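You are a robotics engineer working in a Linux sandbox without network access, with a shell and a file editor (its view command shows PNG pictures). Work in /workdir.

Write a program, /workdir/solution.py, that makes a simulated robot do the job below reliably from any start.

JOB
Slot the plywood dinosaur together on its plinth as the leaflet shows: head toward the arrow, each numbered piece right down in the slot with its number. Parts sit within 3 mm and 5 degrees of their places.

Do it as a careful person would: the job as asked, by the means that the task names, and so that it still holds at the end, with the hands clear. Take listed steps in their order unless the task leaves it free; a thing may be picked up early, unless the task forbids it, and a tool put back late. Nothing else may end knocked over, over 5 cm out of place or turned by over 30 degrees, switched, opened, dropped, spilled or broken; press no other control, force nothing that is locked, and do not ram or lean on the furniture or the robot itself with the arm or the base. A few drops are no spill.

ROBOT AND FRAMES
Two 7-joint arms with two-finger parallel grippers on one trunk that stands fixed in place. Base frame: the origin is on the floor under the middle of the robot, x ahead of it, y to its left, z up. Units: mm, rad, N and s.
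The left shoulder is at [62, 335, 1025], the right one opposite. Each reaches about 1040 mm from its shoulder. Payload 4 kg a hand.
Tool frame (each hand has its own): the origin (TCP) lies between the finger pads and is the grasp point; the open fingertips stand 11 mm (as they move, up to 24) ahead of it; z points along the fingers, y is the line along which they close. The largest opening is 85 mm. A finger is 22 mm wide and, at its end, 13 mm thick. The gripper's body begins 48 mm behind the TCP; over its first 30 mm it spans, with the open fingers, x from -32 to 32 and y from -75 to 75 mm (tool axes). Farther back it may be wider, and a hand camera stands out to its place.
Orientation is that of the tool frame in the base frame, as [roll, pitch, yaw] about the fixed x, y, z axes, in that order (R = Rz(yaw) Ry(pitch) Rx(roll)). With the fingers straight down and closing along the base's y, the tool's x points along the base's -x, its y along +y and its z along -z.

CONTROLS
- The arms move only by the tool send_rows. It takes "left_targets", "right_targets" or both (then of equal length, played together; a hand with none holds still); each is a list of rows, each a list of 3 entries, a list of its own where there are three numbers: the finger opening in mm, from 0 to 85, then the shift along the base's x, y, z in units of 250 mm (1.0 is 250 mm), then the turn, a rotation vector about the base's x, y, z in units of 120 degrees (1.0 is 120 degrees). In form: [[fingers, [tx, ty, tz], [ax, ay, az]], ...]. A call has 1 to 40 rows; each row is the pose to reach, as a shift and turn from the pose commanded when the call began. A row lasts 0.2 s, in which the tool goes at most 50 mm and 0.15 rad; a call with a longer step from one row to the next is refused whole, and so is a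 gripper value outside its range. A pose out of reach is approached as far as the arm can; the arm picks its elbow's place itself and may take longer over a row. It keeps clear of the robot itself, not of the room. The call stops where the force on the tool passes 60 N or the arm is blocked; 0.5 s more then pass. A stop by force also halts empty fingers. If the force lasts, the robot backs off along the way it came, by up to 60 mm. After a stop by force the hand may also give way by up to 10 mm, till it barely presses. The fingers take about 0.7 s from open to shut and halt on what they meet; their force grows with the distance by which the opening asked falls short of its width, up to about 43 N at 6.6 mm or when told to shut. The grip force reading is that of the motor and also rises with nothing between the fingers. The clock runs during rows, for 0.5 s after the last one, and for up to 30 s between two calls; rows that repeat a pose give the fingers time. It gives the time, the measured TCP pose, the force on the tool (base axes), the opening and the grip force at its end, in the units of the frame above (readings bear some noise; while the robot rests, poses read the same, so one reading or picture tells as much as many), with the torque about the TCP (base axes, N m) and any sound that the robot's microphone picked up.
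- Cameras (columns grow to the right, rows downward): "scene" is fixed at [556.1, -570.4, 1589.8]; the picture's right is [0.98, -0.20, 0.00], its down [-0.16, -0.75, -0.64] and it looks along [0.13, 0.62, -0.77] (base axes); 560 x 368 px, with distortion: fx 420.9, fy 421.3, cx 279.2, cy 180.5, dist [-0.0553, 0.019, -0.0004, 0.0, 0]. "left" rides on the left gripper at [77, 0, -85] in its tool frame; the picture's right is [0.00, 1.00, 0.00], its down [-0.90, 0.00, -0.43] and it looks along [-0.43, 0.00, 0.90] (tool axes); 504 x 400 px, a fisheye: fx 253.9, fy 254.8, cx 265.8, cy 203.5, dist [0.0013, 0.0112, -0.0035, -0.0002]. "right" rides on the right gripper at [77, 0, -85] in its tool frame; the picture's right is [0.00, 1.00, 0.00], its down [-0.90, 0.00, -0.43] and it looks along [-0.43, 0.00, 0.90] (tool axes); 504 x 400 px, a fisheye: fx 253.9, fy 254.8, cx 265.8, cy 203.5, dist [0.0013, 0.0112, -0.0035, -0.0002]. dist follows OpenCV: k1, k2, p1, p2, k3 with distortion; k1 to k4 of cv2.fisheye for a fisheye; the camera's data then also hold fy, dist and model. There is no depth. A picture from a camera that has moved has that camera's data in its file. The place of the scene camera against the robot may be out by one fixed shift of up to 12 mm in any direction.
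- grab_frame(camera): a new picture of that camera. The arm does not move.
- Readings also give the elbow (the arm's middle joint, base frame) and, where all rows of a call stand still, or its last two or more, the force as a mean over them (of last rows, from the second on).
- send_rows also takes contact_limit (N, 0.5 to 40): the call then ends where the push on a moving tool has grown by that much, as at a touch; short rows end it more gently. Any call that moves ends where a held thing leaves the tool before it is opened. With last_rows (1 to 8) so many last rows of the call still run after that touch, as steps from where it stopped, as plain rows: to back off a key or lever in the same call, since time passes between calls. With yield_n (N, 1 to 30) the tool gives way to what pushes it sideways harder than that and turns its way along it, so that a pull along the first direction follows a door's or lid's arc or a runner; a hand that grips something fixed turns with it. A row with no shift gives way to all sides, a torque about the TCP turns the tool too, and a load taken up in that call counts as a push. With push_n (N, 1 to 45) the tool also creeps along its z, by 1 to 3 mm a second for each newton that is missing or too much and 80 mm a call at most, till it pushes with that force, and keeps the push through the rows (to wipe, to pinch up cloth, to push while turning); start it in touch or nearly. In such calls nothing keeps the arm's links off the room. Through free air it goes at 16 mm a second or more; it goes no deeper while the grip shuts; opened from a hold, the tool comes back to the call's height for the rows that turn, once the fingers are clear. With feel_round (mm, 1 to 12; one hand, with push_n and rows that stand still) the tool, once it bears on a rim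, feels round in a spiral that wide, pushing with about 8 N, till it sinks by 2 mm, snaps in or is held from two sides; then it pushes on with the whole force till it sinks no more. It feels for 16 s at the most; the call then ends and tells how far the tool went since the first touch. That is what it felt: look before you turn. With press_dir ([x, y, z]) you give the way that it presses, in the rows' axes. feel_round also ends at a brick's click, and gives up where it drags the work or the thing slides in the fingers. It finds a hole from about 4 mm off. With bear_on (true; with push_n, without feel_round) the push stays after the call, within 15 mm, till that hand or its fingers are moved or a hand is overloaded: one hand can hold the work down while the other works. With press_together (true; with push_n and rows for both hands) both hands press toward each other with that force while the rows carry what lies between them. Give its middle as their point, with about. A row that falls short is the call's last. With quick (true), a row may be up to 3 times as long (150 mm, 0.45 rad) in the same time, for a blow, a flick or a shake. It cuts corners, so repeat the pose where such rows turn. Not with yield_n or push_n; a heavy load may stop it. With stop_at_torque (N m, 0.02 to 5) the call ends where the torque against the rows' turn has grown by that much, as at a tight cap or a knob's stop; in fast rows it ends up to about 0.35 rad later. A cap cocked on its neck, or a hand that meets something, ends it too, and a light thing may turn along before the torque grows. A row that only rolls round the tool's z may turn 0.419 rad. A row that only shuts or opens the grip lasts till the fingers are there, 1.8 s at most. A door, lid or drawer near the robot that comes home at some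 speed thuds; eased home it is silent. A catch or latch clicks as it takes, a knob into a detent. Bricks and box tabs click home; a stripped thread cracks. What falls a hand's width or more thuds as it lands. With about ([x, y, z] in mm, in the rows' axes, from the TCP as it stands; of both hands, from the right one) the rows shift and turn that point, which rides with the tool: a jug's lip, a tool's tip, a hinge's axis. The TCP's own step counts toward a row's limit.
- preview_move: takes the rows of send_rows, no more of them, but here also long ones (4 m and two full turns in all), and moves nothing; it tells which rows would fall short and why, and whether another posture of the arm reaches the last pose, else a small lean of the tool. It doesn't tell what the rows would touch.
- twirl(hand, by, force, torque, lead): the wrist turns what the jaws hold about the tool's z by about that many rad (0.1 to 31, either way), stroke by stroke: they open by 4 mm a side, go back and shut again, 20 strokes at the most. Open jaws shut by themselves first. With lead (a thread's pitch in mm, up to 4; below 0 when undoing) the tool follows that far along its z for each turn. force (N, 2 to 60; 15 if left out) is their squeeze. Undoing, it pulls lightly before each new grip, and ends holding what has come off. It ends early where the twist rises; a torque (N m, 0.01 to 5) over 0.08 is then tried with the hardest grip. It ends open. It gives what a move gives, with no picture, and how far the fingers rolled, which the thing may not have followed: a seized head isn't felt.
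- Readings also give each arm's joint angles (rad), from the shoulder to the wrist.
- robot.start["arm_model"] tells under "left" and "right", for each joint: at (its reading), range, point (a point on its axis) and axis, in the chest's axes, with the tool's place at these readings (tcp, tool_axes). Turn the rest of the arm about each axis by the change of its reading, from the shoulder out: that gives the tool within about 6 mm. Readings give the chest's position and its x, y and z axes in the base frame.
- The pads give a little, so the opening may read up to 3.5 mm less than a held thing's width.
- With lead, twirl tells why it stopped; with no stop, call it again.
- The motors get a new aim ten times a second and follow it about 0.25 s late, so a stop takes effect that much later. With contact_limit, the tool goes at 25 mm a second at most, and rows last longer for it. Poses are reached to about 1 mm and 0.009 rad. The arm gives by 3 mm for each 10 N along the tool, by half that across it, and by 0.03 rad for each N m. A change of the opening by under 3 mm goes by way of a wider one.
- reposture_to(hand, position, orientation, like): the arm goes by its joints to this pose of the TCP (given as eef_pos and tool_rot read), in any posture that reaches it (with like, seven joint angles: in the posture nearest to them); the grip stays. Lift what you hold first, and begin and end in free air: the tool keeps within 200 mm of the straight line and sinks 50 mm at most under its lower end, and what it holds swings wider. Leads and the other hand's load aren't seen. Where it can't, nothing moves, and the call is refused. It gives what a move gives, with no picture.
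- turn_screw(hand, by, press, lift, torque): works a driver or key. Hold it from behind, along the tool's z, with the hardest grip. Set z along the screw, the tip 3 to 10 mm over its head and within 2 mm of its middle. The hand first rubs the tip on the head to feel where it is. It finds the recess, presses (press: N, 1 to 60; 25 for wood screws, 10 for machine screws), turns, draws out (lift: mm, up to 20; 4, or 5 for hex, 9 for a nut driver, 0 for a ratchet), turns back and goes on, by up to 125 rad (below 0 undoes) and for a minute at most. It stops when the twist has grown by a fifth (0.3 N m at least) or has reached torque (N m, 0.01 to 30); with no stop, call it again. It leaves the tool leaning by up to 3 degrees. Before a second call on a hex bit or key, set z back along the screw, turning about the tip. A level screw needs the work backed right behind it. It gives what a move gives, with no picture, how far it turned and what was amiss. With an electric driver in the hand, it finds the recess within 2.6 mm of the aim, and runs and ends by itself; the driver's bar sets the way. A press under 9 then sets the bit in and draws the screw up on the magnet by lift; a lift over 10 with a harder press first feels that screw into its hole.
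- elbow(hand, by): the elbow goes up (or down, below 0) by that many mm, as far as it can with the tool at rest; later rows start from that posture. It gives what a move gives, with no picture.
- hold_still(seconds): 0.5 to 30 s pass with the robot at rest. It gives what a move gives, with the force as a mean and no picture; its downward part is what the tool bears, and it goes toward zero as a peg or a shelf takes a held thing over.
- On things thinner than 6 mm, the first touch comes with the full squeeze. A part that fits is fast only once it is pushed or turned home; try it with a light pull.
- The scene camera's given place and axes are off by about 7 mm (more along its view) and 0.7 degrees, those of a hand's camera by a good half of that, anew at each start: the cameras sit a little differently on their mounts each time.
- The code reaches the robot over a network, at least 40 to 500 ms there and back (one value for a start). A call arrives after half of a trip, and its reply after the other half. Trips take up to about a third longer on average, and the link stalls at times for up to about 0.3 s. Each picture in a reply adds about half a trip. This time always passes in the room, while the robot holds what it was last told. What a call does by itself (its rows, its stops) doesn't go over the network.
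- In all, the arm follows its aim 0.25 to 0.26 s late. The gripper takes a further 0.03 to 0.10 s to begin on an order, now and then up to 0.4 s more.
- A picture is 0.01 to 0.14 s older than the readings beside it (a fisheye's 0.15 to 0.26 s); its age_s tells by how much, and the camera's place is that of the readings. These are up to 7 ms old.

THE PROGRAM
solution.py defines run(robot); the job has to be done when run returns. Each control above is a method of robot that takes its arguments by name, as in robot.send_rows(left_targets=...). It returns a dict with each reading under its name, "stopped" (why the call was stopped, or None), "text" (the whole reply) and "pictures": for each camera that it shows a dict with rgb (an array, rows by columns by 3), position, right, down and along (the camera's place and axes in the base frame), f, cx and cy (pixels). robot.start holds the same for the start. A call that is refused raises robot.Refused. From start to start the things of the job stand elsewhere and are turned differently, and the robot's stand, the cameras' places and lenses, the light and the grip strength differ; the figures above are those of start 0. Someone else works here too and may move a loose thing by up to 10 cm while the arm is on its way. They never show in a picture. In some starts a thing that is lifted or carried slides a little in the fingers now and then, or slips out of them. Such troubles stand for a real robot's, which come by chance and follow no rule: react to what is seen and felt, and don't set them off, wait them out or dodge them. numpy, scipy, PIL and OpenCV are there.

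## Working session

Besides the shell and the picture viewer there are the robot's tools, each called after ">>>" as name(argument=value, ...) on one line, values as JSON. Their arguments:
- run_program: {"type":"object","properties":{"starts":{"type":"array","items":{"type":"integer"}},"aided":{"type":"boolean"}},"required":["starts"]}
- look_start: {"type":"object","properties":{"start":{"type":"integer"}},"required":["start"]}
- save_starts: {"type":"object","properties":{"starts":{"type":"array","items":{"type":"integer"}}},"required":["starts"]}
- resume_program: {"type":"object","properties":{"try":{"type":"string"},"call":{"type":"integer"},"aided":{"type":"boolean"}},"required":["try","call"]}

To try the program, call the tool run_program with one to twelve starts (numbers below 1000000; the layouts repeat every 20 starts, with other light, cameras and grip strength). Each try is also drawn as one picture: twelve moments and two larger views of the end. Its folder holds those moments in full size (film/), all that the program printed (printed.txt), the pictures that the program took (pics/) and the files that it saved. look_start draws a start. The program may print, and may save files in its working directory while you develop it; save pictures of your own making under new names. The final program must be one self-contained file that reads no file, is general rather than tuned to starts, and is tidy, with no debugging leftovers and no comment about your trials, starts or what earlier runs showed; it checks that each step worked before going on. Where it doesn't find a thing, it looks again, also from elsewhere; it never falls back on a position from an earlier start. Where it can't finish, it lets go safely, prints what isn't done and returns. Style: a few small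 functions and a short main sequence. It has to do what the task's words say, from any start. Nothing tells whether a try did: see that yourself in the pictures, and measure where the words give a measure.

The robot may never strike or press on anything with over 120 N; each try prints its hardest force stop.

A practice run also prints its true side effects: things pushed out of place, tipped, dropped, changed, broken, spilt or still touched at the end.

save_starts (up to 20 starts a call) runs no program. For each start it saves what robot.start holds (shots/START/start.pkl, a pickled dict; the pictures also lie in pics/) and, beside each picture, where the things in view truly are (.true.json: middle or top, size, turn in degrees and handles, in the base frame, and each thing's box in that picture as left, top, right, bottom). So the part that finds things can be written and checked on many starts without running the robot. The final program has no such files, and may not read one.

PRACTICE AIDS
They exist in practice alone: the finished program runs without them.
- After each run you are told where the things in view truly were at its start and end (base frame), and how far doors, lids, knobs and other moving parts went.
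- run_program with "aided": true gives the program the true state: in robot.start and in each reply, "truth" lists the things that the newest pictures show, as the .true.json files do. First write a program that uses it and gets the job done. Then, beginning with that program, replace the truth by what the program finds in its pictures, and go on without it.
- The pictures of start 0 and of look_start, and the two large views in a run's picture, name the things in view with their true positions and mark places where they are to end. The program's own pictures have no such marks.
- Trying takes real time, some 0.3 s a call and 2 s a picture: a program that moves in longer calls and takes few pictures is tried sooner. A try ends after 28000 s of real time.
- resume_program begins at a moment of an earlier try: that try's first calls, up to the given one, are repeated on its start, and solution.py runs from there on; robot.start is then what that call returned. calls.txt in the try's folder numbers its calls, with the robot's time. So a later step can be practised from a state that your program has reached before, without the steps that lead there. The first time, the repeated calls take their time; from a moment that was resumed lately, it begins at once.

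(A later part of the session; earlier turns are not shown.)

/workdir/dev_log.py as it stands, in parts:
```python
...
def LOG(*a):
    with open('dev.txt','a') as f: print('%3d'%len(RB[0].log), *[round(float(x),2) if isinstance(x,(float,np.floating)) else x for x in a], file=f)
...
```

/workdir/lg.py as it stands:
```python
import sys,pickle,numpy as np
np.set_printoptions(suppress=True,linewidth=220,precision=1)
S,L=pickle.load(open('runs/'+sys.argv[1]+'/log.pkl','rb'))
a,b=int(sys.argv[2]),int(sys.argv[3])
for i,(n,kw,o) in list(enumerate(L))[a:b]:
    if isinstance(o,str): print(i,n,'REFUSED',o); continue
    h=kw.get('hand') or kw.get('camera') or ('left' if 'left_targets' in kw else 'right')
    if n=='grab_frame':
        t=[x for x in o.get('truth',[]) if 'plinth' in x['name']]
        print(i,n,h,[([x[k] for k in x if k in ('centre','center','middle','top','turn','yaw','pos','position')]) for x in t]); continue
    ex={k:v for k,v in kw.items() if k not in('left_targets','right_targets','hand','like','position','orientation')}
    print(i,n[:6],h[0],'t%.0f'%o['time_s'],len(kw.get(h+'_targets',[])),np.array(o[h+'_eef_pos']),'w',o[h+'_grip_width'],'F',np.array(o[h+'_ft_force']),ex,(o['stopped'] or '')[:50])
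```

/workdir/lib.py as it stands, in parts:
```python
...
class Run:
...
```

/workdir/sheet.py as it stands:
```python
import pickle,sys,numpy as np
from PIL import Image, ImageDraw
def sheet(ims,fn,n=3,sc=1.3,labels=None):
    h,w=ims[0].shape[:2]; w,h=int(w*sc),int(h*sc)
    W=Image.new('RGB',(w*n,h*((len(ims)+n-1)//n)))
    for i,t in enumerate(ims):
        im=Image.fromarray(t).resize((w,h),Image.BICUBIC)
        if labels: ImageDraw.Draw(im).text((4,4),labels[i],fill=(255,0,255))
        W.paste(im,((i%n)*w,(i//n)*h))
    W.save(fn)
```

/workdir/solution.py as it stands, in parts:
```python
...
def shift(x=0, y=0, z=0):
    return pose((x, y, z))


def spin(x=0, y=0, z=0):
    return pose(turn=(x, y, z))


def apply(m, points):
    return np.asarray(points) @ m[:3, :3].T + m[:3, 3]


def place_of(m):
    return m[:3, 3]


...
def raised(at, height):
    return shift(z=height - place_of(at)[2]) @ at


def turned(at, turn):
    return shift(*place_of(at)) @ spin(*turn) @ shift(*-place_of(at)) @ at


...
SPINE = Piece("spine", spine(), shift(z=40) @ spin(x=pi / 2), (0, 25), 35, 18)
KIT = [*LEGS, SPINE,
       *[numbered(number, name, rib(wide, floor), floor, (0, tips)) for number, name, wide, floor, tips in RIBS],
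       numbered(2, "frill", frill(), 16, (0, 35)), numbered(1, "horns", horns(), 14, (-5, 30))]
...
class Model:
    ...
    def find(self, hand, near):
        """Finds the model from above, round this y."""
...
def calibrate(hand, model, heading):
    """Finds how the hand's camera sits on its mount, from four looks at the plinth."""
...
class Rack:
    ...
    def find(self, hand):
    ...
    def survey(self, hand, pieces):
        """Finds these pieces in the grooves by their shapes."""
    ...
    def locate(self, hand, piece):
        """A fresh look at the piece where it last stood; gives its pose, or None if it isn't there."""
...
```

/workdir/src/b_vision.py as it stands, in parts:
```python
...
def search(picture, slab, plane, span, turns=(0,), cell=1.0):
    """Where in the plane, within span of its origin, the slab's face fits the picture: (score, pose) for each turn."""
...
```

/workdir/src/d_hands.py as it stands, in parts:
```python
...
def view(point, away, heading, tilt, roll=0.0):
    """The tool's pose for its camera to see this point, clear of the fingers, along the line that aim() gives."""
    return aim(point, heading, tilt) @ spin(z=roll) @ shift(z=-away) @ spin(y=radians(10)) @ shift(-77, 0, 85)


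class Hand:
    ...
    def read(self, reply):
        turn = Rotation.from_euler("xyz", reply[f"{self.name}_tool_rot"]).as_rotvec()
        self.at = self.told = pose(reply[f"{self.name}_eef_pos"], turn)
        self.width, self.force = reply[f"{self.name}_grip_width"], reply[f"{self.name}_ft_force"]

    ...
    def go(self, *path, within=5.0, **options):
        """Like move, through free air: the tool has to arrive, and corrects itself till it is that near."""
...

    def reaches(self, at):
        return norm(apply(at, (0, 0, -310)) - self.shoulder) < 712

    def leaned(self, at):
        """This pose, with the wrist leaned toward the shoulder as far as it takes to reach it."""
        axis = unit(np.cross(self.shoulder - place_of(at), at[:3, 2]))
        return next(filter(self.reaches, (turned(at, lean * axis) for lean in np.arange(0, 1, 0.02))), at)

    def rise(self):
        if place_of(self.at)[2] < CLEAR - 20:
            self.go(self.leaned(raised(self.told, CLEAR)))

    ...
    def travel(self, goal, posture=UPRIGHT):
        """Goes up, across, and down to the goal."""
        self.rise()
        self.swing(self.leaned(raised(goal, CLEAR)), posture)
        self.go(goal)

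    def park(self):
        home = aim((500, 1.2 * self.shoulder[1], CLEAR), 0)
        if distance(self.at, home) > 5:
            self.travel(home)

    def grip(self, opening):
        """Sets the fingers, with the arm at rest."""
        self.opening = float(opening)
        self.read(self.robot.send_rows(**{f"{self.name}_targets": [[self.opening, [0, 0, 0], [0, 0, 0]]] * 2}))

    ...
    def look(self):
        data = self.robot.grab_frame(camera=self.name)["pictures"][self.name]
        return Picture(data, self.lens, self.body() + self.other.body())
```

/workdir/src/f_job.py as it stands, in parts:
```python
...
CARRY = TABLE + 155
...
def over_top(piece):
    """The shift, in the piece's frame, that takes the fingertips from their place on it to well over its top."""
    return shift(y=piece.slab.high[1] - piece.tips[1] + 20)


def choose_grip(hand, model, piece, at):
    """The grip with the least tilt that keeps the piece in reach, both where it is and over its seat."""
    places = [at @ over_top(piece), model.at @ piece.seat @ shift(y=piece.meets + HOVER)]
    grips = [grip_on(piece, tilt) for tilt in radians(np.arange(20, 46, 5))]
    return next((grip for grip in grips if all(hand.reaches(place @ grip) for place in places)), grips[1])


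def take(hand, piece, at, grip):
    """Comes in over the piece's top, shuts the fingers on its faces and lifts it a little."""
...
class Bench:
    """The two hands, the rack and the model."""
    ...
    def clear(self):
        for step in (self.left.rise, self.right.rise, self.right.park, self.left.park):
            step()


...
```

```bash
cd /workdir && grep -n -A14 "hind legs$" runs/016_start104/dev.txt | cut -c1-210 | head -18; grep -h inspect runs/016_*/dev.txt; for d in runs/016_*; do echo $d $(grep -c 'out of reach' $d/dev.txt) $(grep -c blocked $d/dev.txt) $(grep -c REFUSED $d/dev.txt); done; grep -h ' sight' runs/016_*/dev.txt | python -c "
import sys,re,numpy as np
O=[]
for l in sys.stdin:
    m=re.search(r'off \[(.*?)\] \[(.*?)\]',l); O.append([float(x) for x in (m.group(1)+' '+m.group(2)).split()])
O=np.array(O); print(len(O)); print(np.abs(O).max(0)); print(O[np.argsort(-np.linalg.norm(O[:,:3],axis=1))[:8]])"
```

```text
48:159 hind legs
49-163   stands 0.49 [754.66 -32.58 746.31]
50-167    ! left hand out of reach, approached as far as the arm can: row 4 (row 4: joint 4 at its end (1 is at the shoulder); short by 24.0 mm and 0.052 rad)
51-168    ! left hand out of reach, approached as far as the arm can: row 1 (row 1: joint 4 at its end (1 is at the shoulder); short by 19.0 mm and 0.052 rad)
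52-169    ! left hand out of reach, approached as far as the arm can: row 1 (row 1: joint 4 at its end (1 is at the shoulder); short by 16.0 mm and 0.035 rad)
53-170    ! left hand out of reach, approached as far as the arm can: row 1 (row 1: joint 4 at its end (1 is at the shoulder); short by 12.0 mm and 0.035 rad)
54-171    ! left hand out of reach, approached as far as the arm can: row 1 (row 1: joint 4 at its end (1 is at the shoulder); short by 11.0 mm and 0.035 rad)
55-172    ! left hand out of reach, approached as far as the arm can: row 1 (row 1: joint 4 at its end (1 is at the shoulder); short by 10.0 mm and 0.035 rad)
56-173    ! left hand out of reach, approached as far as the arm can: row 1 (row 1: joint 4 at its end (1 is at the shoulder); short by 9.0 mm and 0.035 rad)
57-174    ! left hand out of reach, approached as far as the arm can: row 1 (row 1: joint 4 at its end (1 is at the shoulder); short by 7.0 mm and 0.035 rad)
58-174 TROUBLE the left hand didn't get to its place
59-183 plinth 0.5 [ 627.22 -211.75  758.  ] -135.31
60:185 hind legs
61-188   stands 0.52 [754.46 -33.17 746.13]
62-194    ! left hand out of reach, approached as far as the arm can: row 4 (row 4: joint 4 at its end (1 is at the shoulder); short by 24.0 mm and 0.052 rad)
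63-195    ! left hand out of reach, approached as far as the arm can: row 1 (row 1: joint 4 at its end (1 is at the shoulder); short by 18.0 mm and 0.035 rad)
64-196    ! left hand out of reach, approached as far as the arm can: row 1 (row 1: joint 4 at its end (1 is at the shoulder); short by 13.0 mm and 0.035 rad)
65-197    ! left hand out of reach, approached as far as the arm can: row 1 (row 1: joint 4 at its end (1 is at the shoulder); short by 11.0 mm and 0.035 rad)
530 inspect [0.57 0.48 0.36 0.64 0.55 0.56 0.47 0.38 0.4  0.36 0.63 0.56]
524 inspect [0.49 0.52 0.38 0.45 0.46 0.49 0.42 0.37 0.5  0.42 0.58 0.53]
522 inspect [0.58 0.55 0.39 0.55 0.58 0.57 0.5  0.42 0.49 0.39 0.64 0.6 ]
571 inspect [0.57 0.52 0.35 0.5  0.56 0.55 0.5  0.46 0.43 0.35 0.6  0.58]
563 inspect [0.52 0.48 0.35 0.4  0.46 0.53 0.48 0.41 0.38 0.37 0.6  0.47]
549 inspect [0.52 0.49 0.43 0.5  0.48 0.43 0.44 0.36 0.45 0.43 0.58 0.5 ]
475 inspect [0.54 0.53 0.42 0.45 0.54 0.54 0.48 0.44 0.46 0.45 0.61 0.57]
572 inspect [0.57 0.53 0.4  0.48 0.58 0.54 0.47 0.47 0.44 0.41 0.64 0.6 ]
564 inspect [0.6  0.53 0.4  0.49 0.59 0.58 0.51 0.45 0.44 0.4  0.68 0.6 ]
557 inspect [0.47 0.49 0.41 0.37 0.4  0.47 0.39 0.32 0.41 0.31 0.57 0.48]
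515 inspect [0.58 0.52 0.38 0.52 0.61 0.59 0.53 0.54 0.43 0.44 0.57 0.58]
runs/016_start103 0 0 0
runs/016_start104 48 0 0
runs/016_start106 0 0 0
runs/016_start107 0 0 0
runs/016_start108 0 0 0
runs/016_start109 0 0 0
runs/016_start110 0 0 0
runs/016_start111 0 0 0
runs/016_start113 0 0 0
runs/016_start114 0 0 0
runs/016_start117 0 0 0
runs/016_start120 0 0 0
399
[ 4.42 14.    0.64  0.85  0.52  7.09]
[[-2.82e+00 -1.40e+01  1.00e-01 -6.00e-02  7.00e-02 -1.27e+00]
 [ 6.60e-01 -8.13e+00  6.00e-02 -2.00e-02 -5.00e-02  8.90e-01]
 [-6.90e-01 -8.09e+00  1.00e-02 -1.00e-02  8.00e-02 -6.00e-02]
 [-7.30e-01 -7.12e+00  8.00e-02 -8.00e-02  1.00e-01 -6.00e-01]
 [-3.18e+00 -5.18e+00 -2.00e-02  1.30e-01 -2.00e-01 -2.18e+00]
 [ 1.63e+00 -4.87e+00  4.00e-02 -6.00e-02 -1.90e-01  2.19e+00]
 [-4.42e+00 -1.92e+00 -6.00e-02  2.00e-02 -2.00e-02 -7.09e+00]
 [-2.12e+00 -4.11e+00  2.10e-01 -1.40e-01 -1.00e-02 -1.16e+00]]
```

```bash
cd /workdir && python lg.py 016_start104 160 176; cat ik.py | head -60; grep -h "picked" runs/015_start101/dev.txt | cut -c1-120; python - <<'E'
import pickle,numpy as np
np.set_printoptions(suppress=True,precision=2,linewidth=200)
for r,ks in(('016_start104',range(164,174)),('015_start101',range(164,172))):
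  S,L=pickle.load(open(f'/workdir/runs/{r}/log.pkl','rb'))
  for k in ks:
    o=L[k][2]
    if 'left_joint angles' in o: print(k,L[k][0],np.array(o['left_joint angles']),o['left_eef_pos'],o['left_tool_rot'],o['left_elbow'])
print([ (j['range'],j['point']) for j in S['arm_model']['left']['joints']] if 'joints' in S['arm_model']['left'] else S['arm_model']['left'])
E
```

```text
160 repost l t319 0 [ 677.2   27.3 1019.1] w 25.8 F [0.8 0.3 0. ] {} 
161 send_r l t321 5 [677.3  29.1 871.1] w 25.8 F [-0.1  0.8 -0.1] {} 
162 grab_frame left []
163 send_r r t323 4 [ 607.  -345.9  829.5] w 26.2 F [-0.8  0.4 -0.3] {} 
164 send_r l t324 5 [ 677.    27.9 1021.3] w 25.8 F [ 0.1 -0.2  0.3] {} 
165 repost l t328 0 [ 757.4  -21.5 1020.3] w 25.8 F [ 0.   0.4 -0.4] {} 
166 send_r l t330 5 [754.4 -21.9 898.9] w 25.8 F [ 0.8 -0.4  0. ] {} 
167 send_r l t331 2 [754.2 -21.9 894. ] w 25.8 F [0.7 0.6 0.5] {} 
168 send_r l t332 2 [752.9 -21.3 890.1] w 25.8 F [ 0.1 -0.1  0.3] {} 
169 send_r l t332 2 [752.4 -20.5 886.1] w 25.8 F [ 0.  -0.5  0.2] {} 
170 send_r l t333 2 [752.1 -20.8 884.3] w 25.8 F [0.1 0.1 0.9] {} 
171 send_r l t334 2 [752.5 -20.9 883.7] w 25.8 F [ 0.7 -0.4  0.6] {} 
172 send_r l t335 2 [752.2 -20.2 881.2] w 25.8 F [-1.2  0.5 -0.5] {} 
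173 send_r l t336 2 [752.5 -20.3 881. ] w 25.8 F [-0.1 -0.6 -0.4] {} 
174 send_r l t338 5 [ 751.4  -21.8 1020.5] w 25.8 F [-0.5  0.2  0.8] {} 
175 send_r r t340 6 [ 605.3 -346.1 1020.6] w 26.2 F [ 0.3 -0.2 -0.1] {} 
from lib import *
from scipy.optimize import least_squares
AM=pickle.load(open('/workdir/shots/17/start.pkl','rb'))['arm_model']
def fk(h,q,all=False):
    m=AM[h]; T=shift(z=1025); P=[]
    for k in range(7):
        p=np.array(m['point'][k]); P.append(apply(T,p)); T=T@shift(*p)@spin(*unit(np.array(m['axis'][k]))*(q[k]-m['at'][k]))@shift(*-p)
    E=np.eye(4);E[:3,:3]=np.array(m['tool_axes']).T;E[:3,3]=m['tcp']
    return (T@E,P) if all else T@E
def ik(h,T,q0):
    lo,hi=np.array(AM[h]['range']).T
    def f(q):
        F=fk(h,q); return np.r_[place_of(F)-place_of(T),300*turn_of(F@inv(T)),0.3*(q-q0)]
    r=least_squares(f,np.clip(q0,lo+.01,hi-.01),bounds=(lo,hi)); return r.x,norm(r.fun[:6])
def show(tag,h,T,q0):
    q,e=ik(h,T,np.array(q0,float)); _,P=fk(h,q,True)
    print(f'{tag:22s}',h[0],'err %.1f'%e,q.round(2),'tcp',place_of(T).round(),'wrist',P[5].round(),'d',round(norm(P[5]-P[1])),'elbow',P[3].round()); return q
if __name__=='__main__':
  np.set_printoptions(suppress=True,linewidth=200)
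  d=radians
  for c in (75,225):
    print('c',c)
    M=shift(620,c-281,758)@spin(z=d(228))
    QL=[0.1,0.8,-0.1,1.3,0,1.0,1.3]; QR=[0,0.8,0,1.3,0,1.0,-0.6]
    show('rackfind','left',aim((557,200,994),0,d(20)),[0,.5,0,1.5,0,1,-.3])
    show('plinthfind','right',aim((557,-230,994),0,d(20)),QR)
    for y in (-110,0,110): show('survey','left',view((660,c+y,770),250,0,d(35),d(90)),QL)
    for x in (109,0,-109):
      show('watch','right',view(apply(M,(x,0,85)),180,d(68),d(60),d(-90)),[0.5,0.3,0,2.2,0,-0.5,0])
      show('insert','left',M@crosswise(x,130)@spin(z=d(20))@spin(x=pi/2),QL)
    show('watchspine','left',view(apply(M,(0,0,85)),230,d(-42),d(55),d(90)),[0,.3,0,2.2,0,-.5,1.5])
    show('watchspine0','left',view(apply(M,(0,0,85)),250,d(-42),d(50),0),[0,.3,0,2.2,0,-.5,0])
    show('spinepick','right',aim((643,c-14,791),d(90),d(35)),QR)
    show('spineup','right',aim((643,c-14,900),d(90),d(35)),QR)
    show('spineput','right',aim(apply(M,(14,0,130)),d(48),d(35)),QR)
    for h in (-120,-60,0,60,120,180): show('drag%d'%h,'right',aim((650,c-300,770),d(h)),QR)
143   picked fore legs 6.0 [ 0.35 -0.56 -0.15] [ 0. 35.  0.]
175   picked hind legs 6.0 [-1.4   0.18  0.68] [ 0. 25.  0.]
205   picked spine 6.1 [-0.08 -0.83  0.26] [ 0. 20.  0.]
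240   picked shoulder rib (3) 6.0 [ 0.05 -0.08  0.16] [ 0. 20.  0.]
271   picked chest rib (4) 5.9 [0.09 0.02 0.81] [ 0. 20.  0.]
303   picked belly rib (5) 6.1 [-0.3   0.35 -0.11] [ 0. 20.  0.]
332   picked flank rib (6) 5.8 [0.53 0.07 0.13] [ 0. 20.  0.]
362   picked loin rib (7) 6.1 [0.6  0.11 0.52] [ 0. 20.  0.]
391   picked large tail bone (8) 5.9 [1.03 0.11 0.14] [ 0. 20.  0.]
420   picked small tail bone (9) 5.8 [ 0.22  0.23 -0.42] [ 0. 25.  0.]
449   picked frill (2) 6.1 [-0.13 -0.3   0.58] [ 0. 20.  0.]
479   picked horns (1) 6.0 [ 1.11  0.18 -0.23] [ 0. 20.  0.]
164 send_rows [ 0.39  0.53 -0.21  1.5   0.61  0.5   0.64] [677.0, 27.9, 1021.3] [-2.438, -0.138, -1.682] [258.1, 253.6, 1391.1]
165 reposture_to [ 0.13  1.08 -0.92  0.49  0.43  1.28  1.02] [757.4, -21.5, 1020.3] [-2.939, -0.541, -1.571] [427.0, 289.4, 1226.3]
166 send_rows [ 0.29  1.36 -0.86  0.05  0.42  1.56  1.19] [754.4, -21.9, 898.9] [-3.119, -0.463, -1.562] [456.5, 219.7, 1116.6]
167 send_rows [ 0.3   1.37 -0.86  0.04  0.44  1.57  1.19] [754.2, -21.9, 894.0] [-3.122, -0.455, -1.56] [456.1, 217.4, 1114.0]
168 send_rows [ 0.28  1.36 -0.86  0.09  0.43  1.54  1.18] [752.9, -21.3, 890.1] [-3.126, -0.452, -1.561] [456.0, 223.5, 1116.3]
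169 send_rows [ 0.28  1.38 -0.87  0.07  0.43  1.55  1.19] [752.4, -20.5, 886.1] [-3.137, -0.455, -1.557] [457.0, 219.7, 1114.5]
170 send_rows [ 0.28  1.37 -0.87  0.08  0.43  1.54  1.19] [752.1, -20.8, 884.3] [-3.137, -0.455, -1.557] [453.9, 224.3, 1113.5]
171 send_rows [ 0.28  1.37 -0.87  0.08  0.43  1.54  1.19] [752.5, -20.9, 883.7] [-3.137, -0.455, -1.557] [457.2, 227.7, 1109.9]
172 send_rows [ 0.28  1.38 -0.86  0.07  0.43  1.55  1.19] [752.2, -20.2, 881.2] [-3.136, -0.452, -1.56] [460.1, 220.8, 1108.1]
173 send_rows [ 0.28  1.38 -0.87  0.08  0.43  1.54  1.19] [752.5, -20.3, 881.0] [-3.135, -0.452, -1.56] [457.2, 220.8, 1110.9]
164 send_rows [ 0.37  0.53 -0.25  1.51  0.66  0.5   0.61] [676.7, 28.5, 1020.7] [-2.435, -0.133, -1.691] [258.2, 255.9, 1387.4]
165 reposture_to [ 0.12  1.08 -0.94  0.51  0.45  1.26  1.03] [756.6, -22.4, 1020.2] [-2.923, -0.539, -1.588] [424.8, 298.0, 1230.7]
166 send_rows [ 0.3   1.38 -0.87  0.02  0.44  1.58  1.21] [753.8, -22.5, 895.5] [-3.114, -0.454, -1.579] [453.9, 212.5, 1110.7]
167 send_rows [ 0.3   1.38 -0.86  0.04  0.44  1.56  1.22] [753.0, -21.5, 885.4] [-3.117, -0.445, -1.586] [456.3, 215.8, 1109.1]
168 send_rows [ 0.29  1.38 -0.87  0.08  0.44  1.54  1.21] [752.7, -22.0, 883.2] [-3.119, -0.446, -1.586] [458.2, 219.8, 1111.0]
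169 send_rows [ 0.3   1.39 -0.85  0.04  0.43  1.56  1.22] [752.1, -21.3, 880.5] [-3.128, -0.449, -1.581] [455.8, 217.1, 1104.4]
170 send_rows [ 0.3   1.4  -0.85  0.02  0.43  1.57  1.22] [752.1, -21.4, 878.1] [-3.128, -0.443, -1.581] [456.2, 211.5, 1104.1]
171 send_rows [ 0.3   1.4  -0.85  0.02  0.43  1.57  1.22] [751.9, -21.2, 877.4] [-3.129, -0.443, -1.581] [454.5, 214.0, 1101.3]
{'at': [-0.01745, 0.51801, -0.61907, 1.32279, 0.29653, 1.39173, 2.55097], 'range': [[-3.05433, 3.05433], [-2.19911, 2.19911], [-3.05433, 3.05433], [0.03491, 2.53073], [-3.05433, 3.05433], [-2.04204, 2.04204], [-3.05433, 3.05433]], 'point': [[60.0, 330.0, -128.4], [59.9, 335.4, 0.0], [163.9, 343.6, 182.8], [265.0, 340.2, 367.4], [432.2, 220.6, 332.2], [518.6, 162.4, 313.4], [518.6, 162.2, 146.0]], 'axis': [[0.0, 0.0, -1.0], [-0.0175, 0.9998, 0.0], [0.495, 0.0087, 0.8688], [0.4899, 0.8231, -0.2873], [0.8172, -0.5484, -0.1776], [0.5572, 0.8303, 0.0002], [0.0006, -0.0002, -1.0]], 'slides': [False, False, False, False, False, False, False], 'tcp': [518.7, 162.2, 3.9], 'tool_axes': [[-1.0, 0.0004, -0.0006], [0.0004, 1.0, -0.0002], [0.0006, -0.0002, -1.0]]}
```

```bash
cd /workdir && python - <<'E'
p='src/d_hands.py'; s=open(p).read()
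s=s.replace('''    def reaches(self, at):
        return norm(apply(at, (0, 0, -310)) - self.shoulder) < 712
''','''    def strain(self, *poses):
        """By how much the wrist would be beyond easy reach at the farthest of these poses."""
        return max(0, *(norm(apply(at, (0, 0, -310)) - self.shoulder) - 712 for at in poses))
''')
s=s.replace('''        return next(filter(self.reaches, (turned(at, lean * axis) for lean in np.arange(0, 1, 0.02))), at)
''','''        return min((turned(at, lean * axis) for lean in np.arange(0, 0.8, 0.02)), key=self.strain)
''')
open(p,'w').write(s)
p='src/f_job.py'; s=open(p).read()
s=s.replace('''    return next((grip for grip in grips if all(hand.reaches(place @ grip) for place in places)), grips[1])
''','''    return min(grips, key=lambda grip: hand.strain(*(place @ grip for place in places)))
''')
open(p,'w').write(s)
E
cat > dev_drop.py <<'E'
def _run(robot):
    bench = Bench(robot); left, right, rack, model = bench.left, bench.right, bench.rack, bench.model
    rng = np.random.default_rng(int(abs(robot.start['left_eef_pos'][1]*10+robot.start['pictures']['scene']['rgb'].sum())))
    right.park(); rack.find(left); left.park()
    model.find(right, place_of(rack.at)[1] - 320); calibrate(right, model, radians(30)); right.park()
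    calibrate(left, model, radians(-42)); rack.survey(left, KIT)
    LOG('LENS', left.lens.tolist(), right.lens.tolist(), rack.at.tolist(), model.at.tolist())
    c = place_of(rack.at)[1]; n = 0
    last = rng.integers(3, 13)
    for k, piece in enumerate(KIT[:last]):
        hand = right if piece is SPINE else left
        try:
            at = rack.locate(left, piece)
            if at is None: continue
            if hand is right: left.park()
            model.at = rack.at @ shift(-51, -286, 3) @ spin(z=radians(228))
            grip, hand.opening = choose_grip(hand, model, piece, at), 26.0
            hand.travel(at @ over_top(piece) @ grip); take(hand, piece, at, grip)
            if k >= last - 3:
                h = rng.uniform(0, 110); hand.go(shift(z=h) @ hand.told); LOG('DROP rack', piece.name, h)
            else:
                hand.go(hand.leaned(raised(hand.told @ inv(hand.hold), CARRY) @ hand.hold))
                hand.go(hand.leaned(shift(rng.uniform(580, 720), c - rng.uniform(230, 330), CARRY) @ spin(z=radians(rng.uniform(-90, -40) if piece is not SPINE else -110)) @ spin(x=pi / 2) @ hand.hold))
                LOG('DROP table', piece.name)
            hand.grip(12); hand.rise()
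            if hand is right: right.park()
        except Trouble as t:
            LOG('TROUBLE', t); hand.grip(26); bench.clear()
    LOG('SPOTS', {p.name: a.tolist() for p, a in rack.spots.items()})
    left.opening = 26.0
    left.travel(view((640, c + 120, 755), 240, 0, radians(30)))
    for y in (120, 0, -120, -260):
        for x in (610, 730):
            for heading in (-60, 0):
                left.go(left.leaned(view((x, c + y, 755), 240, radians(heading), radians(30)))); left.look()
E
cat src/*.py dev_log.py dev_drop.py > solution.py; python -c "import solution"
```

```text
(no output)
```

>>> run_program(starts=[1,4,3,7,8,6], aided=true)

```text
start 1: the program crashed; ended at 106 s after 50 calls; force stops 0; side effects: none; picture: runs/017_start1/film.png
truly, at the start (base frame, mm): model plinth middle [671.0, -275.0, 749.0], turned -45.0 degrees; fore leg piece middle [755.0, 79.0, 790.0], turned -90.0 degrees; hind leg piece middle [755.0, -33.0, 790.0], turned -90.0 degrees; dinosaur spine middle [643.0, 75.0, 772.0], turned -90.0 degrees; horn piece middle [699.0, 46.0, 779.0], turned -90.0 degrees; neck frill middle [755.0, 193.0, 780.0], turned -90.0 degrees; shoulder rib middle [587.0, -41.0, 776.0], turned -90.0 degrees; chest rib middle [699.0, 197.0, 781.0], turned -90.0 degrees; belly rib middle [699.0, -39.0, 785.0], turned -90.0 degrees; flank rib middle [587.0, 197.0, 778.0], turned -90.0 degrees; loin rib middle [587.0, 105.0, 773.0], turned -90.0 degrees; large tail bone middle [699.0, 107.0, 769.0], turned -90.0 degrees; small tail bone middle [587.0, 33.0, 767.0], turned -90.0 degrees; planet gear middle [596.0, -530.0, 747.0], turned -90.0 degrees; green plug middle [562.0, 366.0, 746.0], turned 180.0 degrees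; planet gear middle [681.0, -535.0, 747.0], turned -83.0 degrees
truly, at the end (base frame, mm): model plinth middle [671.0, -275.0, 749.0], turned -45.0 degrees; fore leg piece middle [755.0, 79.0, 790.0], turned -90.0 degrees; hind leg piece middle [755.0, -33.0, 790.0], turned -90.0 degrees; dinosaur spine middle [643.0, 75.0, 772.0], turned -90.0 degrees; horn piece middle [699.0, 46.0, 779.0], turned -90.0 degrees; neck frill middle [755.0, 193.0, 780.0], turned -90.0 degrees; shoulder rib middle [587.0, -41.0, 776.0], turned -90.0 degrees; chest rib middle [699.0, 197.0, 781.0], turned -90.0 degrees; belly rib middle [699.0, -39.0, 785.0], turned -90.0 degrees; flank rib middle [587.0, 197.0, 778.0], turned -90.0 degrees; loin rib middle [587.0, 105.0, 773.0], turned -90.0 degrees; large tail bone middle [699.0, 107.0, 769.0], turned -90.0 degrees; small tail bone middle [587.0, 33.0, 767.0], turned -90.0 degrees; planet gear middle [596.0, -530.0, 747.0], turned -90.0 degrees; planet gear middle [681.0, -535.0, 747.0], turned -83.0 degrees; ring gear middle [611.0, -650.0, 747.0], turned -90.0 degrees
Traceback (most recent call last):
  File "solution.py", line 927, in run
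    _run(robot)
    ~~~~^^^^^^^
  File "solution.py", line 956, in _run
    calibrate(left, model, radians(-42)); rack.survey(left, KIT)
    ~~~~~~~~~^^^^^^^^^^^^^^^^^^^^^^^^^^^
  File "solution.py", line 578, in calibrate
    hand.travel(view(place_of(model.at), 230, heading + radians(turn), radians(30), radians(roll)))
    ~~~~~~~~~~~^^^^^^^^^^^^^^^^^^^^^^^^^^^^^^^^^^^^^^^^^^^^^^^^^^^^^^^^^^^^^^^^^^^^^^^^^^^^^^^^^^^^
  File "solution.py", line 449, in travel
    self.rise()
    ~~~~~~~~~^^
  File "solution.py", line 433, in rise
    self.go(self.leaned(raised(self.told, CLEAR)))
    ~~~~~~~^^^^^^^^^^^^^^^^^^^^^^^^^^^^^^^^^^^^^^^
  File "solution.py", line 415, in go
    raise Trouble(f"the {self.name} hand was stopped on its way")
<run_path>.Trouble: the left hand was stopped on its way

start 4: the program crashed; ended at 90 s after 46 calls; force stops 0; side effects: none; picture: runs/017_start4/film.png
truly, at the start (base frame, mm): model plinth middle [733.0, -311.0, 749.0], turned -168.0 degrees; fore leg piece middle [755.0, 79.0, 790.0], turned -90.0 degrees; hind leg piece middle [755.0, -33.0, 790.0], turned -90.0 degrees; dinosaur spine middle [643.0, 75.0, 772.0], turned -90.0 degrees; horn piece middle [699.0, 46.0, 779.0], turned -90.0 degrees; neck frill middle [755.0, 193.0, 780.0], turned -90.0 degrees; shoulder rib middle [587.0, -41.0, 776.0], turned -90.0 degrees; chest rib middle [699.0, 197.0, 781.0], turned -90.0 degrees; belly rib middle [699.0, -39.0, 785.0], turned -90.0 degrees; flank rib middle [587.0, 197.0, 778.0], turned -90.0 degrees; loin rib middle [587.0, 105.0, 773.0], turned -90.0 degrees; large tail bone middle [699.0, 107.0, 769.0], turned -90.0 degrees; small tail bone middle [587.0, 33.0, 767.0], turned -90.0 degrees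; green plug middle [562.0, 366.0, 746.0], turned 180.0 degrees; blue plug middle [605.0, 388.0, 746.0], turned 180.0 degrees; yellow plug middle [691.0, 356.0, 746.0], turned 180.0 degrees
truly, at the end (base frame, mm): model plinth middle [733.0, -311.0, 749.0], turned -168.0 degrees; fore leg piece middle [755.0, 79.0, 790.0], turned -90.0 degrees; hind leg piece middle [755.0, -33.0, 790.0], turned -90.0 degrees; dinosaur spine middle [643.0, 75.0, 772.0], turned -90.0 degrees; horn piece middle [699.0, 46.0, 779.0], turned -90.0 degrees; neck frill middle [755.0, 193.0, 780.0], turned -90.0 degrees; shoulder rib middle [587.0, -41.0, 776.0], turned -90.0 degrees; chest rib middle [699.0, 197.0, 781.0], turned -90.0 degrees; belly rib middle [699.0, -39.0, 785.0], turned -90.0 degrees; large tail bone middle [699.0, 107.0, 769.0], turned -90.0 degrees; planet gear middle [596.0, -530.0, 747.0], turned -90.0 degrees; planet gear middle [681.0, -535.0, 747.0], turned -83.0 degrees; ring gear middle [611.0, -650.0, 747.0], turned -90.0 degrees; plywood dinosaur leaflet middle [976.0, -253.0, 873.0], turned -88.0 degrees; planet gear middle [721.0, -620.0, 747.0], turned -76.0 degrees
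Traceback (most recent call last):
  File "solution.py", line 927, in run
    _run(robot)
    ~~~~^^^^^^^
  File "solution.py", line 956, in _run
    calibrate(left, model, radians(-42)); rack.survey(left, KIT)
    ~~~~~~~~~^^^^^^^^^^^^^^^^^^^^^^^^^^^
  File "solution.py", line 578, in calibrate
    hand.travel(view(place_of(model.at), 230, heading + radians(turn), radians(30), radians(roll)))
    ~~~~~~~~~~~^^^^^^^^^^^^^^^^^^^^^^^^^^^^^^^^^^^^^^^^^^^^^^^^^^^^^^^^^^^^^^^^^^^^^^^^^^^^^^^^^^^^
  File "solution.py", line 450, in travel
    self.swing(self.leaned(raised(goal, CLEAR)), posture)
    ~~~~~~~~~~^^^^^^^^^^^^^^^^^^^^^^^^^^^^^^^^^^^^^^^^^^^
  File "solution.py", line 445, in swing
    raise Trouble(f"the {self.name} hand didn't get across")
<run_path>.Trouble: the left hand didn't get across

start 3: the program crashed; ended at 89 s after 46 calls; force stops 0; side effects: none; picture: runs/017_start3/film.png
truly, at the start (base frame, mm): model plinth middle [653.0, -310.0, 749.0], turned -23.0 degrees; fore leg piece middle [755.0, 129.0, 790.0], turned -90.0 degrees; hind leg piece middle [755.0, 17.0, 790.0], turned -90.0 degrees; dinosaur spine middle [643.0, 125.0, 772.0], turned -90.0 degrees; horn piece middle [699.0, 96.0, 779.0], turned -90.0 degrees; neck frill middle [755.0, 243.0, 780.0], turned -90.0 degrees; shoulder rib middle [587.0, 9.0, 776.0], turned -90.0 degrees; chest rib middle [699.0, 247.0, 781.0], turned -90.0 degrees; belly rib middle [699.0, 11.0, 785.0], turned -90.0 degrees; flank rib middle [587.0, 247.0, 778.0], turned -90.0 degrees; loin rib middle [587.0, 155.0, 773.0], turned -90.0 degrees; large tail bone middle [699.0, 157.0, 769.0], turned -90.0 degrees; small tail bone middle [587.0, 83.0, 767.0], turned -90.0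 degrees; green plug middle [562.0, 416.0, 746.0], turned 180.0 degrees; blue plug middle [605.0, 438.0, 746.0], turned 180.0 degrees; planet gear middle [596.0, -480.0, 747.0], turned -90.0 degrees
truly, at the end (base frame, mm): model plinth middle [653.0, -310.0, 749.0], turned -23.0 degrees; fore leg piece middle [755.0, 129.0, 790.0], turned -90.0 degrees; hind leg piece middle [755.0, 17.0, 790.0], turned -90.0 degrees; dinosaur spine middle [643.0, 125.0, 772.0], turned -90.0 degrees; horn piece middle [699.0, 96.0, 779.0], turned -90.0 degrees; neck frill middle [755.0, 243.0, 780.0], turned -90.0 degrees; shoulder rib middle [587.0, 9.0, 776.0], turned -90.0 degrees; chest rib middle [699.0, 247.0, 781.0], turned -90.0 degrees; belly rib middle [699.0, 11.0, 785.0], turned -90.0 degrees; flank rib middle [587.0, 247.0, 778.0], turned -90.0 degrees; loin rib middle [587.0, 155.0, 773.0], turned -90.0 degrees; large tail bone middle [699.0, 157.0, 769.0], turned -90.0 degrees; small tail bone middle [587.0, 83.0, 767.0], turned -90.0 degrees; planet gear middle [596.0, -480.0, 747.0], turned -90.0 degrees; planet gear middle [681.0, -485.0, 747.0], turned -83.0 degrees; ring gear middle [611.0, -600.0, 747.0], turned -90.0 degrees
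Traceback (most recent call last):
  File "solution.py", line 927, in run
    _run(robot)
    ~~~~^^^^^^^
  File "solution.py", line 956, in _run
    calibrate(left, model, radians(-42)); rack.survey(left, KIT)
    ~~~~~~~~~^^^^^^^^^^^^^^^^^^^^^^^^^^^
  File "solution.py", line 578, in calibrate
    hand.travel(view(place_of(model.at), 230, heading + radians(turn), radians(30), radians(roll)))
    ~~~~~~~~~~~^^^^^^^^^^^^^^^^^^^^^^^^^^^^^^^^^^^^^^^^^^^^^^^^^^^^^^^^^^^^^^^^^^^^^^^^^^^^^^^^^^^^
  File "solution.py", line 450, in travel
    self.swing(self.leaned(raised(goal, CLEAR)), posture)
    ~~~~~~~~~~^^^^^^^^^^^^^^^^^^^^^^^^^^^^^^^^^^^^^^^^^^^
  File "solution.py", line 445, in swing
    raise Trouble(f"the {self.name} hand didn't get across")
<run_path>.Trouble: the left hand didn't get across

start 7: the program ran to its end; ended at 391 s after 190 calls; force stops 0; side effects: tri hind on the floor; picture: runs/017_start7/film.png
truly, at the start (base frame, mm): model plinth middle [649.0, -161.0, 749.0], turned -90.0 degrees; fore leg piece middle [755.0, 179.0, 790.0], turned -90.0 degrees; hind leg piece middle [755.0, 67.0, 790.0], turned -90.0 degrees; dinosaur spine middle [643.0, 175.0, 772.0], turned -90.0 degrees; horn piece middle [699.0, 146.0, 779.0], turned -90.0 degrees; neck frill middle [755.0, 293.0, 780.0], turned -90.0 degrees; shoulder rib middle [587.0, 59.0, 776.0], turned -90.0 degrees; chest rib middle [699.0, 297.0, 781.0], turned -90.0 degrees; belly rib middle [699.0, 61.0, 785.0], turned -90.0 degrees; flank rib middle [587.0, 297.0, 778.0], turned -90.0 degrees; loin rib middle [587.0, 205.0, 773.0], turned -90.0 degrees; large tail bone middle [699.0, 207.0, 769.0], turned -90.0 degrees; small tail bone middle [587.0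, 133.0, 767.0], turned -90.0 degrees; green plug middle [562.0, 466.0, 746.0], turned 180.0 degrees; planet gear middle [596.0, -430.0, 747.0], turned -90.0 degrees; blue plug middle [605.0, 488.0, 746.0], turned 180.0 degrees
truly, at the end (base frame, mm): model plinth middle [649.0, -161.0, 749.0], turned -90.0 degrees; fore leg piece middle [684.0, -131.0, 801.0], turned -56.0 degrees; hind leg piece middle [-262.0, 1150.0, 42.0], turned 142.0 degrees; dinosaur spine middle [559.0, -126.0, 752.0], turned -112.0 degrees; horn piece middle [699.0, 146.0, 779.0], turned -90.0 degrees; neck frill middle [755.0, 293.0, 780.0], turned -90.0 degrees; shoulder rib middle [636.0, -120.0, 788.0], turned -49.0 degrees; chest rib middle [699.0, 297.0, 781.0], turned -90.0 degrees; belly rib middle [698.0, 28.0, 782.0], turned -91.0 degrees; flank rib middle [546.0, 295.0, 750.0], turned -72.0 degrees; loin rib middle [587.0, 205.0, 773.0], turned -90.0 degrees; large tail bone middle [699.0, 207.0, 769.0], turned -90.0 degrees; small tail bone middle [587.0, 133.0, 767.0], turned -90.0 degrees; planet gear middle [596.0, -430.0, 747.0], turned -90.0 degrees; planet gear middle [681.0, -435.0, 747.0], turned -83.0 degrees; ring gear middle [611.0, -550.0, 747.0], turned -90.0 degrees

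start 8: the program crashed; ended at 416 s after 206 calls; force stops 0; side effects: none; picture: runs/017_start8/film.png
truly, at the start (base frame, mm): model plinth middle [689.0, -60.0, 749.0], turned 65.0 degrees; fore leg piece middle [755.0, 229.0, 790.0], turned -90.0 degrees; hind leg piece middle [755.0, 117.0, 790.0], turned -90.0 degrees; dinosaur spine middle [643.0, 225.0, 772.0], turned -90.0 degrees; horn piece middle [699.0, 196.0, 779.0], turned -90.0 degrees; neck frill middle [755.0, 343.0, 780.0], turned -90.0 degrees; shoulder rib middle [587.0, 109.0, 776.0], turned -90.0 degrees; chest rib middle [699.0, 347.0, 781.0], turned -90.0 degrees; belly rib middle [699.0, 111.0, 785.0], turned -90.0 degrees; flank rib middle [587.0, 347.0, 778.0], turned -90.0 degrees; loin rib middle [587.0, 255.0, 773.0], turned -90.0 degrees; large tail bone middle [699.0, 257.0, 769.0], turned -90.0 degrees; small tail bone middle [587.0, 183.0, 767.0], turned -90.0 degrees; green plug middle [562.0, 516.0, 746.0], turned 180.0 degrees; blue plug middle [605.0, 538.0, 746.0], turned 180.0 degrees; yellow plug middle [691.0, 506.0, 746.0], turned 180.0 degrees
truly, at the end (base frame, mm): model plinth middle [689.0, -60.0, 749.0], turned 65.0 degrees; fore leg piece middle [633.0, -29.0, 756.0], turned 4.0 degrees; hind leg piece middle [597.0, 50.0, 758.0], turned 110.0 degrees; dinosaur spine middle [582.0, -35.0, 756.0], turned -108.0 degrees; horn piece middle [699.0, 196.0, 779.0], turned -90.0 degrees; neck frill middle [755.0, 343.0, 780.0], turned -90.0 degrees; shoulder rib middle [582.0, 117.0, 776.0], turned -90.0 degrees; chest rib middle [630.0, -78.0, 761.0], turned -48.0 degrees; belly rib middle [691.0, -68.0, 769.0], turned -48.0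 degrees; flank rib middle [621.0, -55.0, 793.0], turned -39.0 degrees; loin rib middle [591.0, 203.0, 773.0], turned -166.0 degrees; large tail bone middle [699.0, 257.0, 769.0], turned -90.0 degrees; small tail bone middle [584.0, 180.0, 767.0], turned -90.0 degrees; green plug middle [562.0, 516.0, 746.0], turned 180.0 degrees; blue plug middle [605.0, 538.0, 746.0], turned 180.0 degrees; yellow plug middle [691.0, 506.0, 746.0], turned 180.0 degrees
Traceback (most recent call last):
  File "solution.py", line 927, in run
    _run(robot)
    ~~~~^^^^^^^
  File "solution.py", line 985, in _run
    left.go(left.leaned(view((x, c + y, 755), 240, radians(heading), radians(30)))); left.look()
    ~~~~~~~^^^^^^^^^^^^^^^^^^^^^^^^^^^^^^^^^^^^^^^^^^^^^^^^^^^^^^^^^^^^^^^^^^^^^^^^
  File "solution.py", line 420, in go
    raise Trouble(f"the {self.name} hand didn't get to its place")
<run_path>.Trouble: the left hand didn't get to its place

start 6: the program crashed; ended at 109 s after 46 calls; force stops 0; side effects: none; picture: runs/017_start6/film.png
truly, at the start (base frame, mm): model plinth middle [645.0, -292.0, 749.0], turned -27.0 degrees; fore leg piece middle [755.0, 129.0, 790.0], turned -90.0 degrees; hind leg piece middle [755.0, 17.0, 790.0], turned -90.0 degrees; dinosaur spine middle [643.0, 125.0, 772.0], turned -90.0 degrees; horn piece middle [699.0, 96.0, 779.0], turned -90.0 degrees; neck frill middle [755.0, 243.0, 780.0], turned -90.0 degrees; shoulder rib middle [587.0, 9.0, 776.0], turned -90.0 degrees; chest rib middle [699.0, 247.0, 781.0], turned -90.0 degrees; belly rib middle [699.0, 11.0, 785.0], turned -90.0 degrees; flank rib middle [587.0, 247.0, 778.0], turned -90.0 degrees; loin rib middle [587.0, 155.0, 773.0], turned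 -90.0 degrees; large tail bone middle [699.0, 157.0, 769.0], turned -90.0 degrees; small tail bone middle [587.0, 83.0, 767.0], turned -90.0 degrees; green plug middle [562.0, 416.0, 746.0], turned 180.0 degrees; blue plug middle [605.0, 438.0, 746.0], turned 180.0 degrees; planet gear middle [596.0, -480.0, 747.0], turned -90.0 degrees
truly, at the end (base frame, mm): model plinth middle [645.0, -292.0, 749.0], turned -27.0 degrees; fore leg piece middle [755.0, 129.0, 790.0], turned -90.0 degrees; hind leg piece middle [755.0, 17.0, 790.0], turned -90.0 degrees; dinosaur spine middle [643.0, 125.0, 772.0], turned -90.0 degrees; horn piece middle [699.0, 96.0, 779.0], turned -90.0 degrees; neck frill middle [755.0, 243.0, 780.0], turned -90.0 degrees; shoulder rib middle [587.0, 9.0, 776.0], turned -90.0 degrees; chest rib middle [699.0, 247.0, 781.0], turned -90.0 degrees; belly rib middle [699.0, 11.0, 785.0], turned -90.0 degrees; flank rib middle [587.0, 247.0, 778.0], turned -90.0 degrees; loin rib middle [587.0, 155.0, 773.0], turned -90.0 degrees; large tail bone middle [699.0, 157.0, 769.0], turned -90.0 degrees; small tail bone middle [587.0, 83.0, 767.0], turned -90.0 degrees; planet gear middle [596.0, -480.0, 747.0], turned -90.0 degrees; planet gear middle [681.0, -485.0, 747.0], turned -83.0 degrees; ring gear middle [611.0, -600.0, 747.0], turned -90.0 degrees
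Traceback (most recent call last):
  File "solution.py", line 927, in run
    _run(robot)
    ~~~~^^^^^^^
  File "solution.py", line 956, in _run
    calibrate(left, model, radians(-42)); rack.survey(left, KIT)
    ~~~~~~~~~^^^^^^^^^^^^^^^^^^^^^^^^^^^
  File "solution.py", line 578, in calibrate
    hand.travel(view(place_of(model.at), 230, heading + radians(turn), radians(30), radians(roll)))
    ~~~~~~~~~~~^^^^^^^^^^^^^^^^^^^^^^^^^^^^^^^^^^^^^^^^^^^^^^^^^^^^^^^^^^^^^^^^^^^^^^^^^^^^^^^^^^^^
  File "solution.py", line 450, in travel
    self.swing(self.leaned(raised(goal, CLEAR)), posture)
    ~~~~~~~~~~^^^^^^^^^^^^^^^^^^^^^^^^^^^^^^^^^^^^^^^^^^^
  File "solution.py", line 445, in swing
    raise Trouble(f"the {self.name} hand didn't get across")
<run_path>.Trouble: the left hand didn't get across
```

```bash
cd /workdir && grep -h -E "DROP|TROUBLE|STOP" runs/017_start7/dev.txt runs/017_start8/dev.txt | cut -c1-150; grep -h -E "STOP|!" runs/017_start[1346]/dev.txt | cut -c1-170; python - <<'E'
from lib import *
ims=[]
for n,sel in(('017_start7',(-16,-12,-8,-4)),('017_start8',(-12,-8,-4,-2))):
    R=Run(n)
    for k in sel: ims.append(R.L[[i for i in R.pics if 'left' in R.L[i][2]['pictures']][k]][2]['pictures']['left']['rgb'])
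sheet(ims,'v/a.png',4,0.95)
print([t for t in R.L[R.pics[-1]][2]['truth']][:3])
E
```

```text
 74 DROP table fore legs
 87 DROP table hind legs
102 DROP table spine
117 DROP table shoulder rib (3)
129 DROP rack chest rib (4) 11.41
141 DROP rack belly rib (5) 16.58
153 DROP rack flank rib (6) 67.48
 74 DROP table fore legs
 87 DROP table hind legs
104 DROP table spine
124 DROP table chest rib (4)
138 DROP table belly rib (5)
151 DROP table flank rib (6)
164 DROP rack loin rib (7) 30.68
176 DROP rack large tail bone (8) 2.81
188 TROUBLE the fingers missed the small tail bone (9)
 50    STOP stopped in row 5 (left hand): the arm was blocked (hand on the other arm); the commanded pose is now the measu
[{'name': 'model plinth', 'centre': [689.0, -60.0, 749.0], 'size': [190.0, 104.0, 18.0], 'yaw': 65.0, 'tilt': 0, 'foot_top_z': [740.0, 758.0]}, {'name': 'fore leg piece', 'centre': [633.0, -29.0, 756.0], 'size': [66.0, 6.0, 87.0], 'yaw': 4.0, 'tilt': 94, 'foot_top_z': [738.0, 775.0]}, {'name': 'hind leg piece', 'centre': [597.0, 50.0, 758.0], 'size': [82.0, 6.0, 87.0], 'yaw': 110.0, 'tilt': 86, 'foot_top_z': [746.0, 769.0]}]
```

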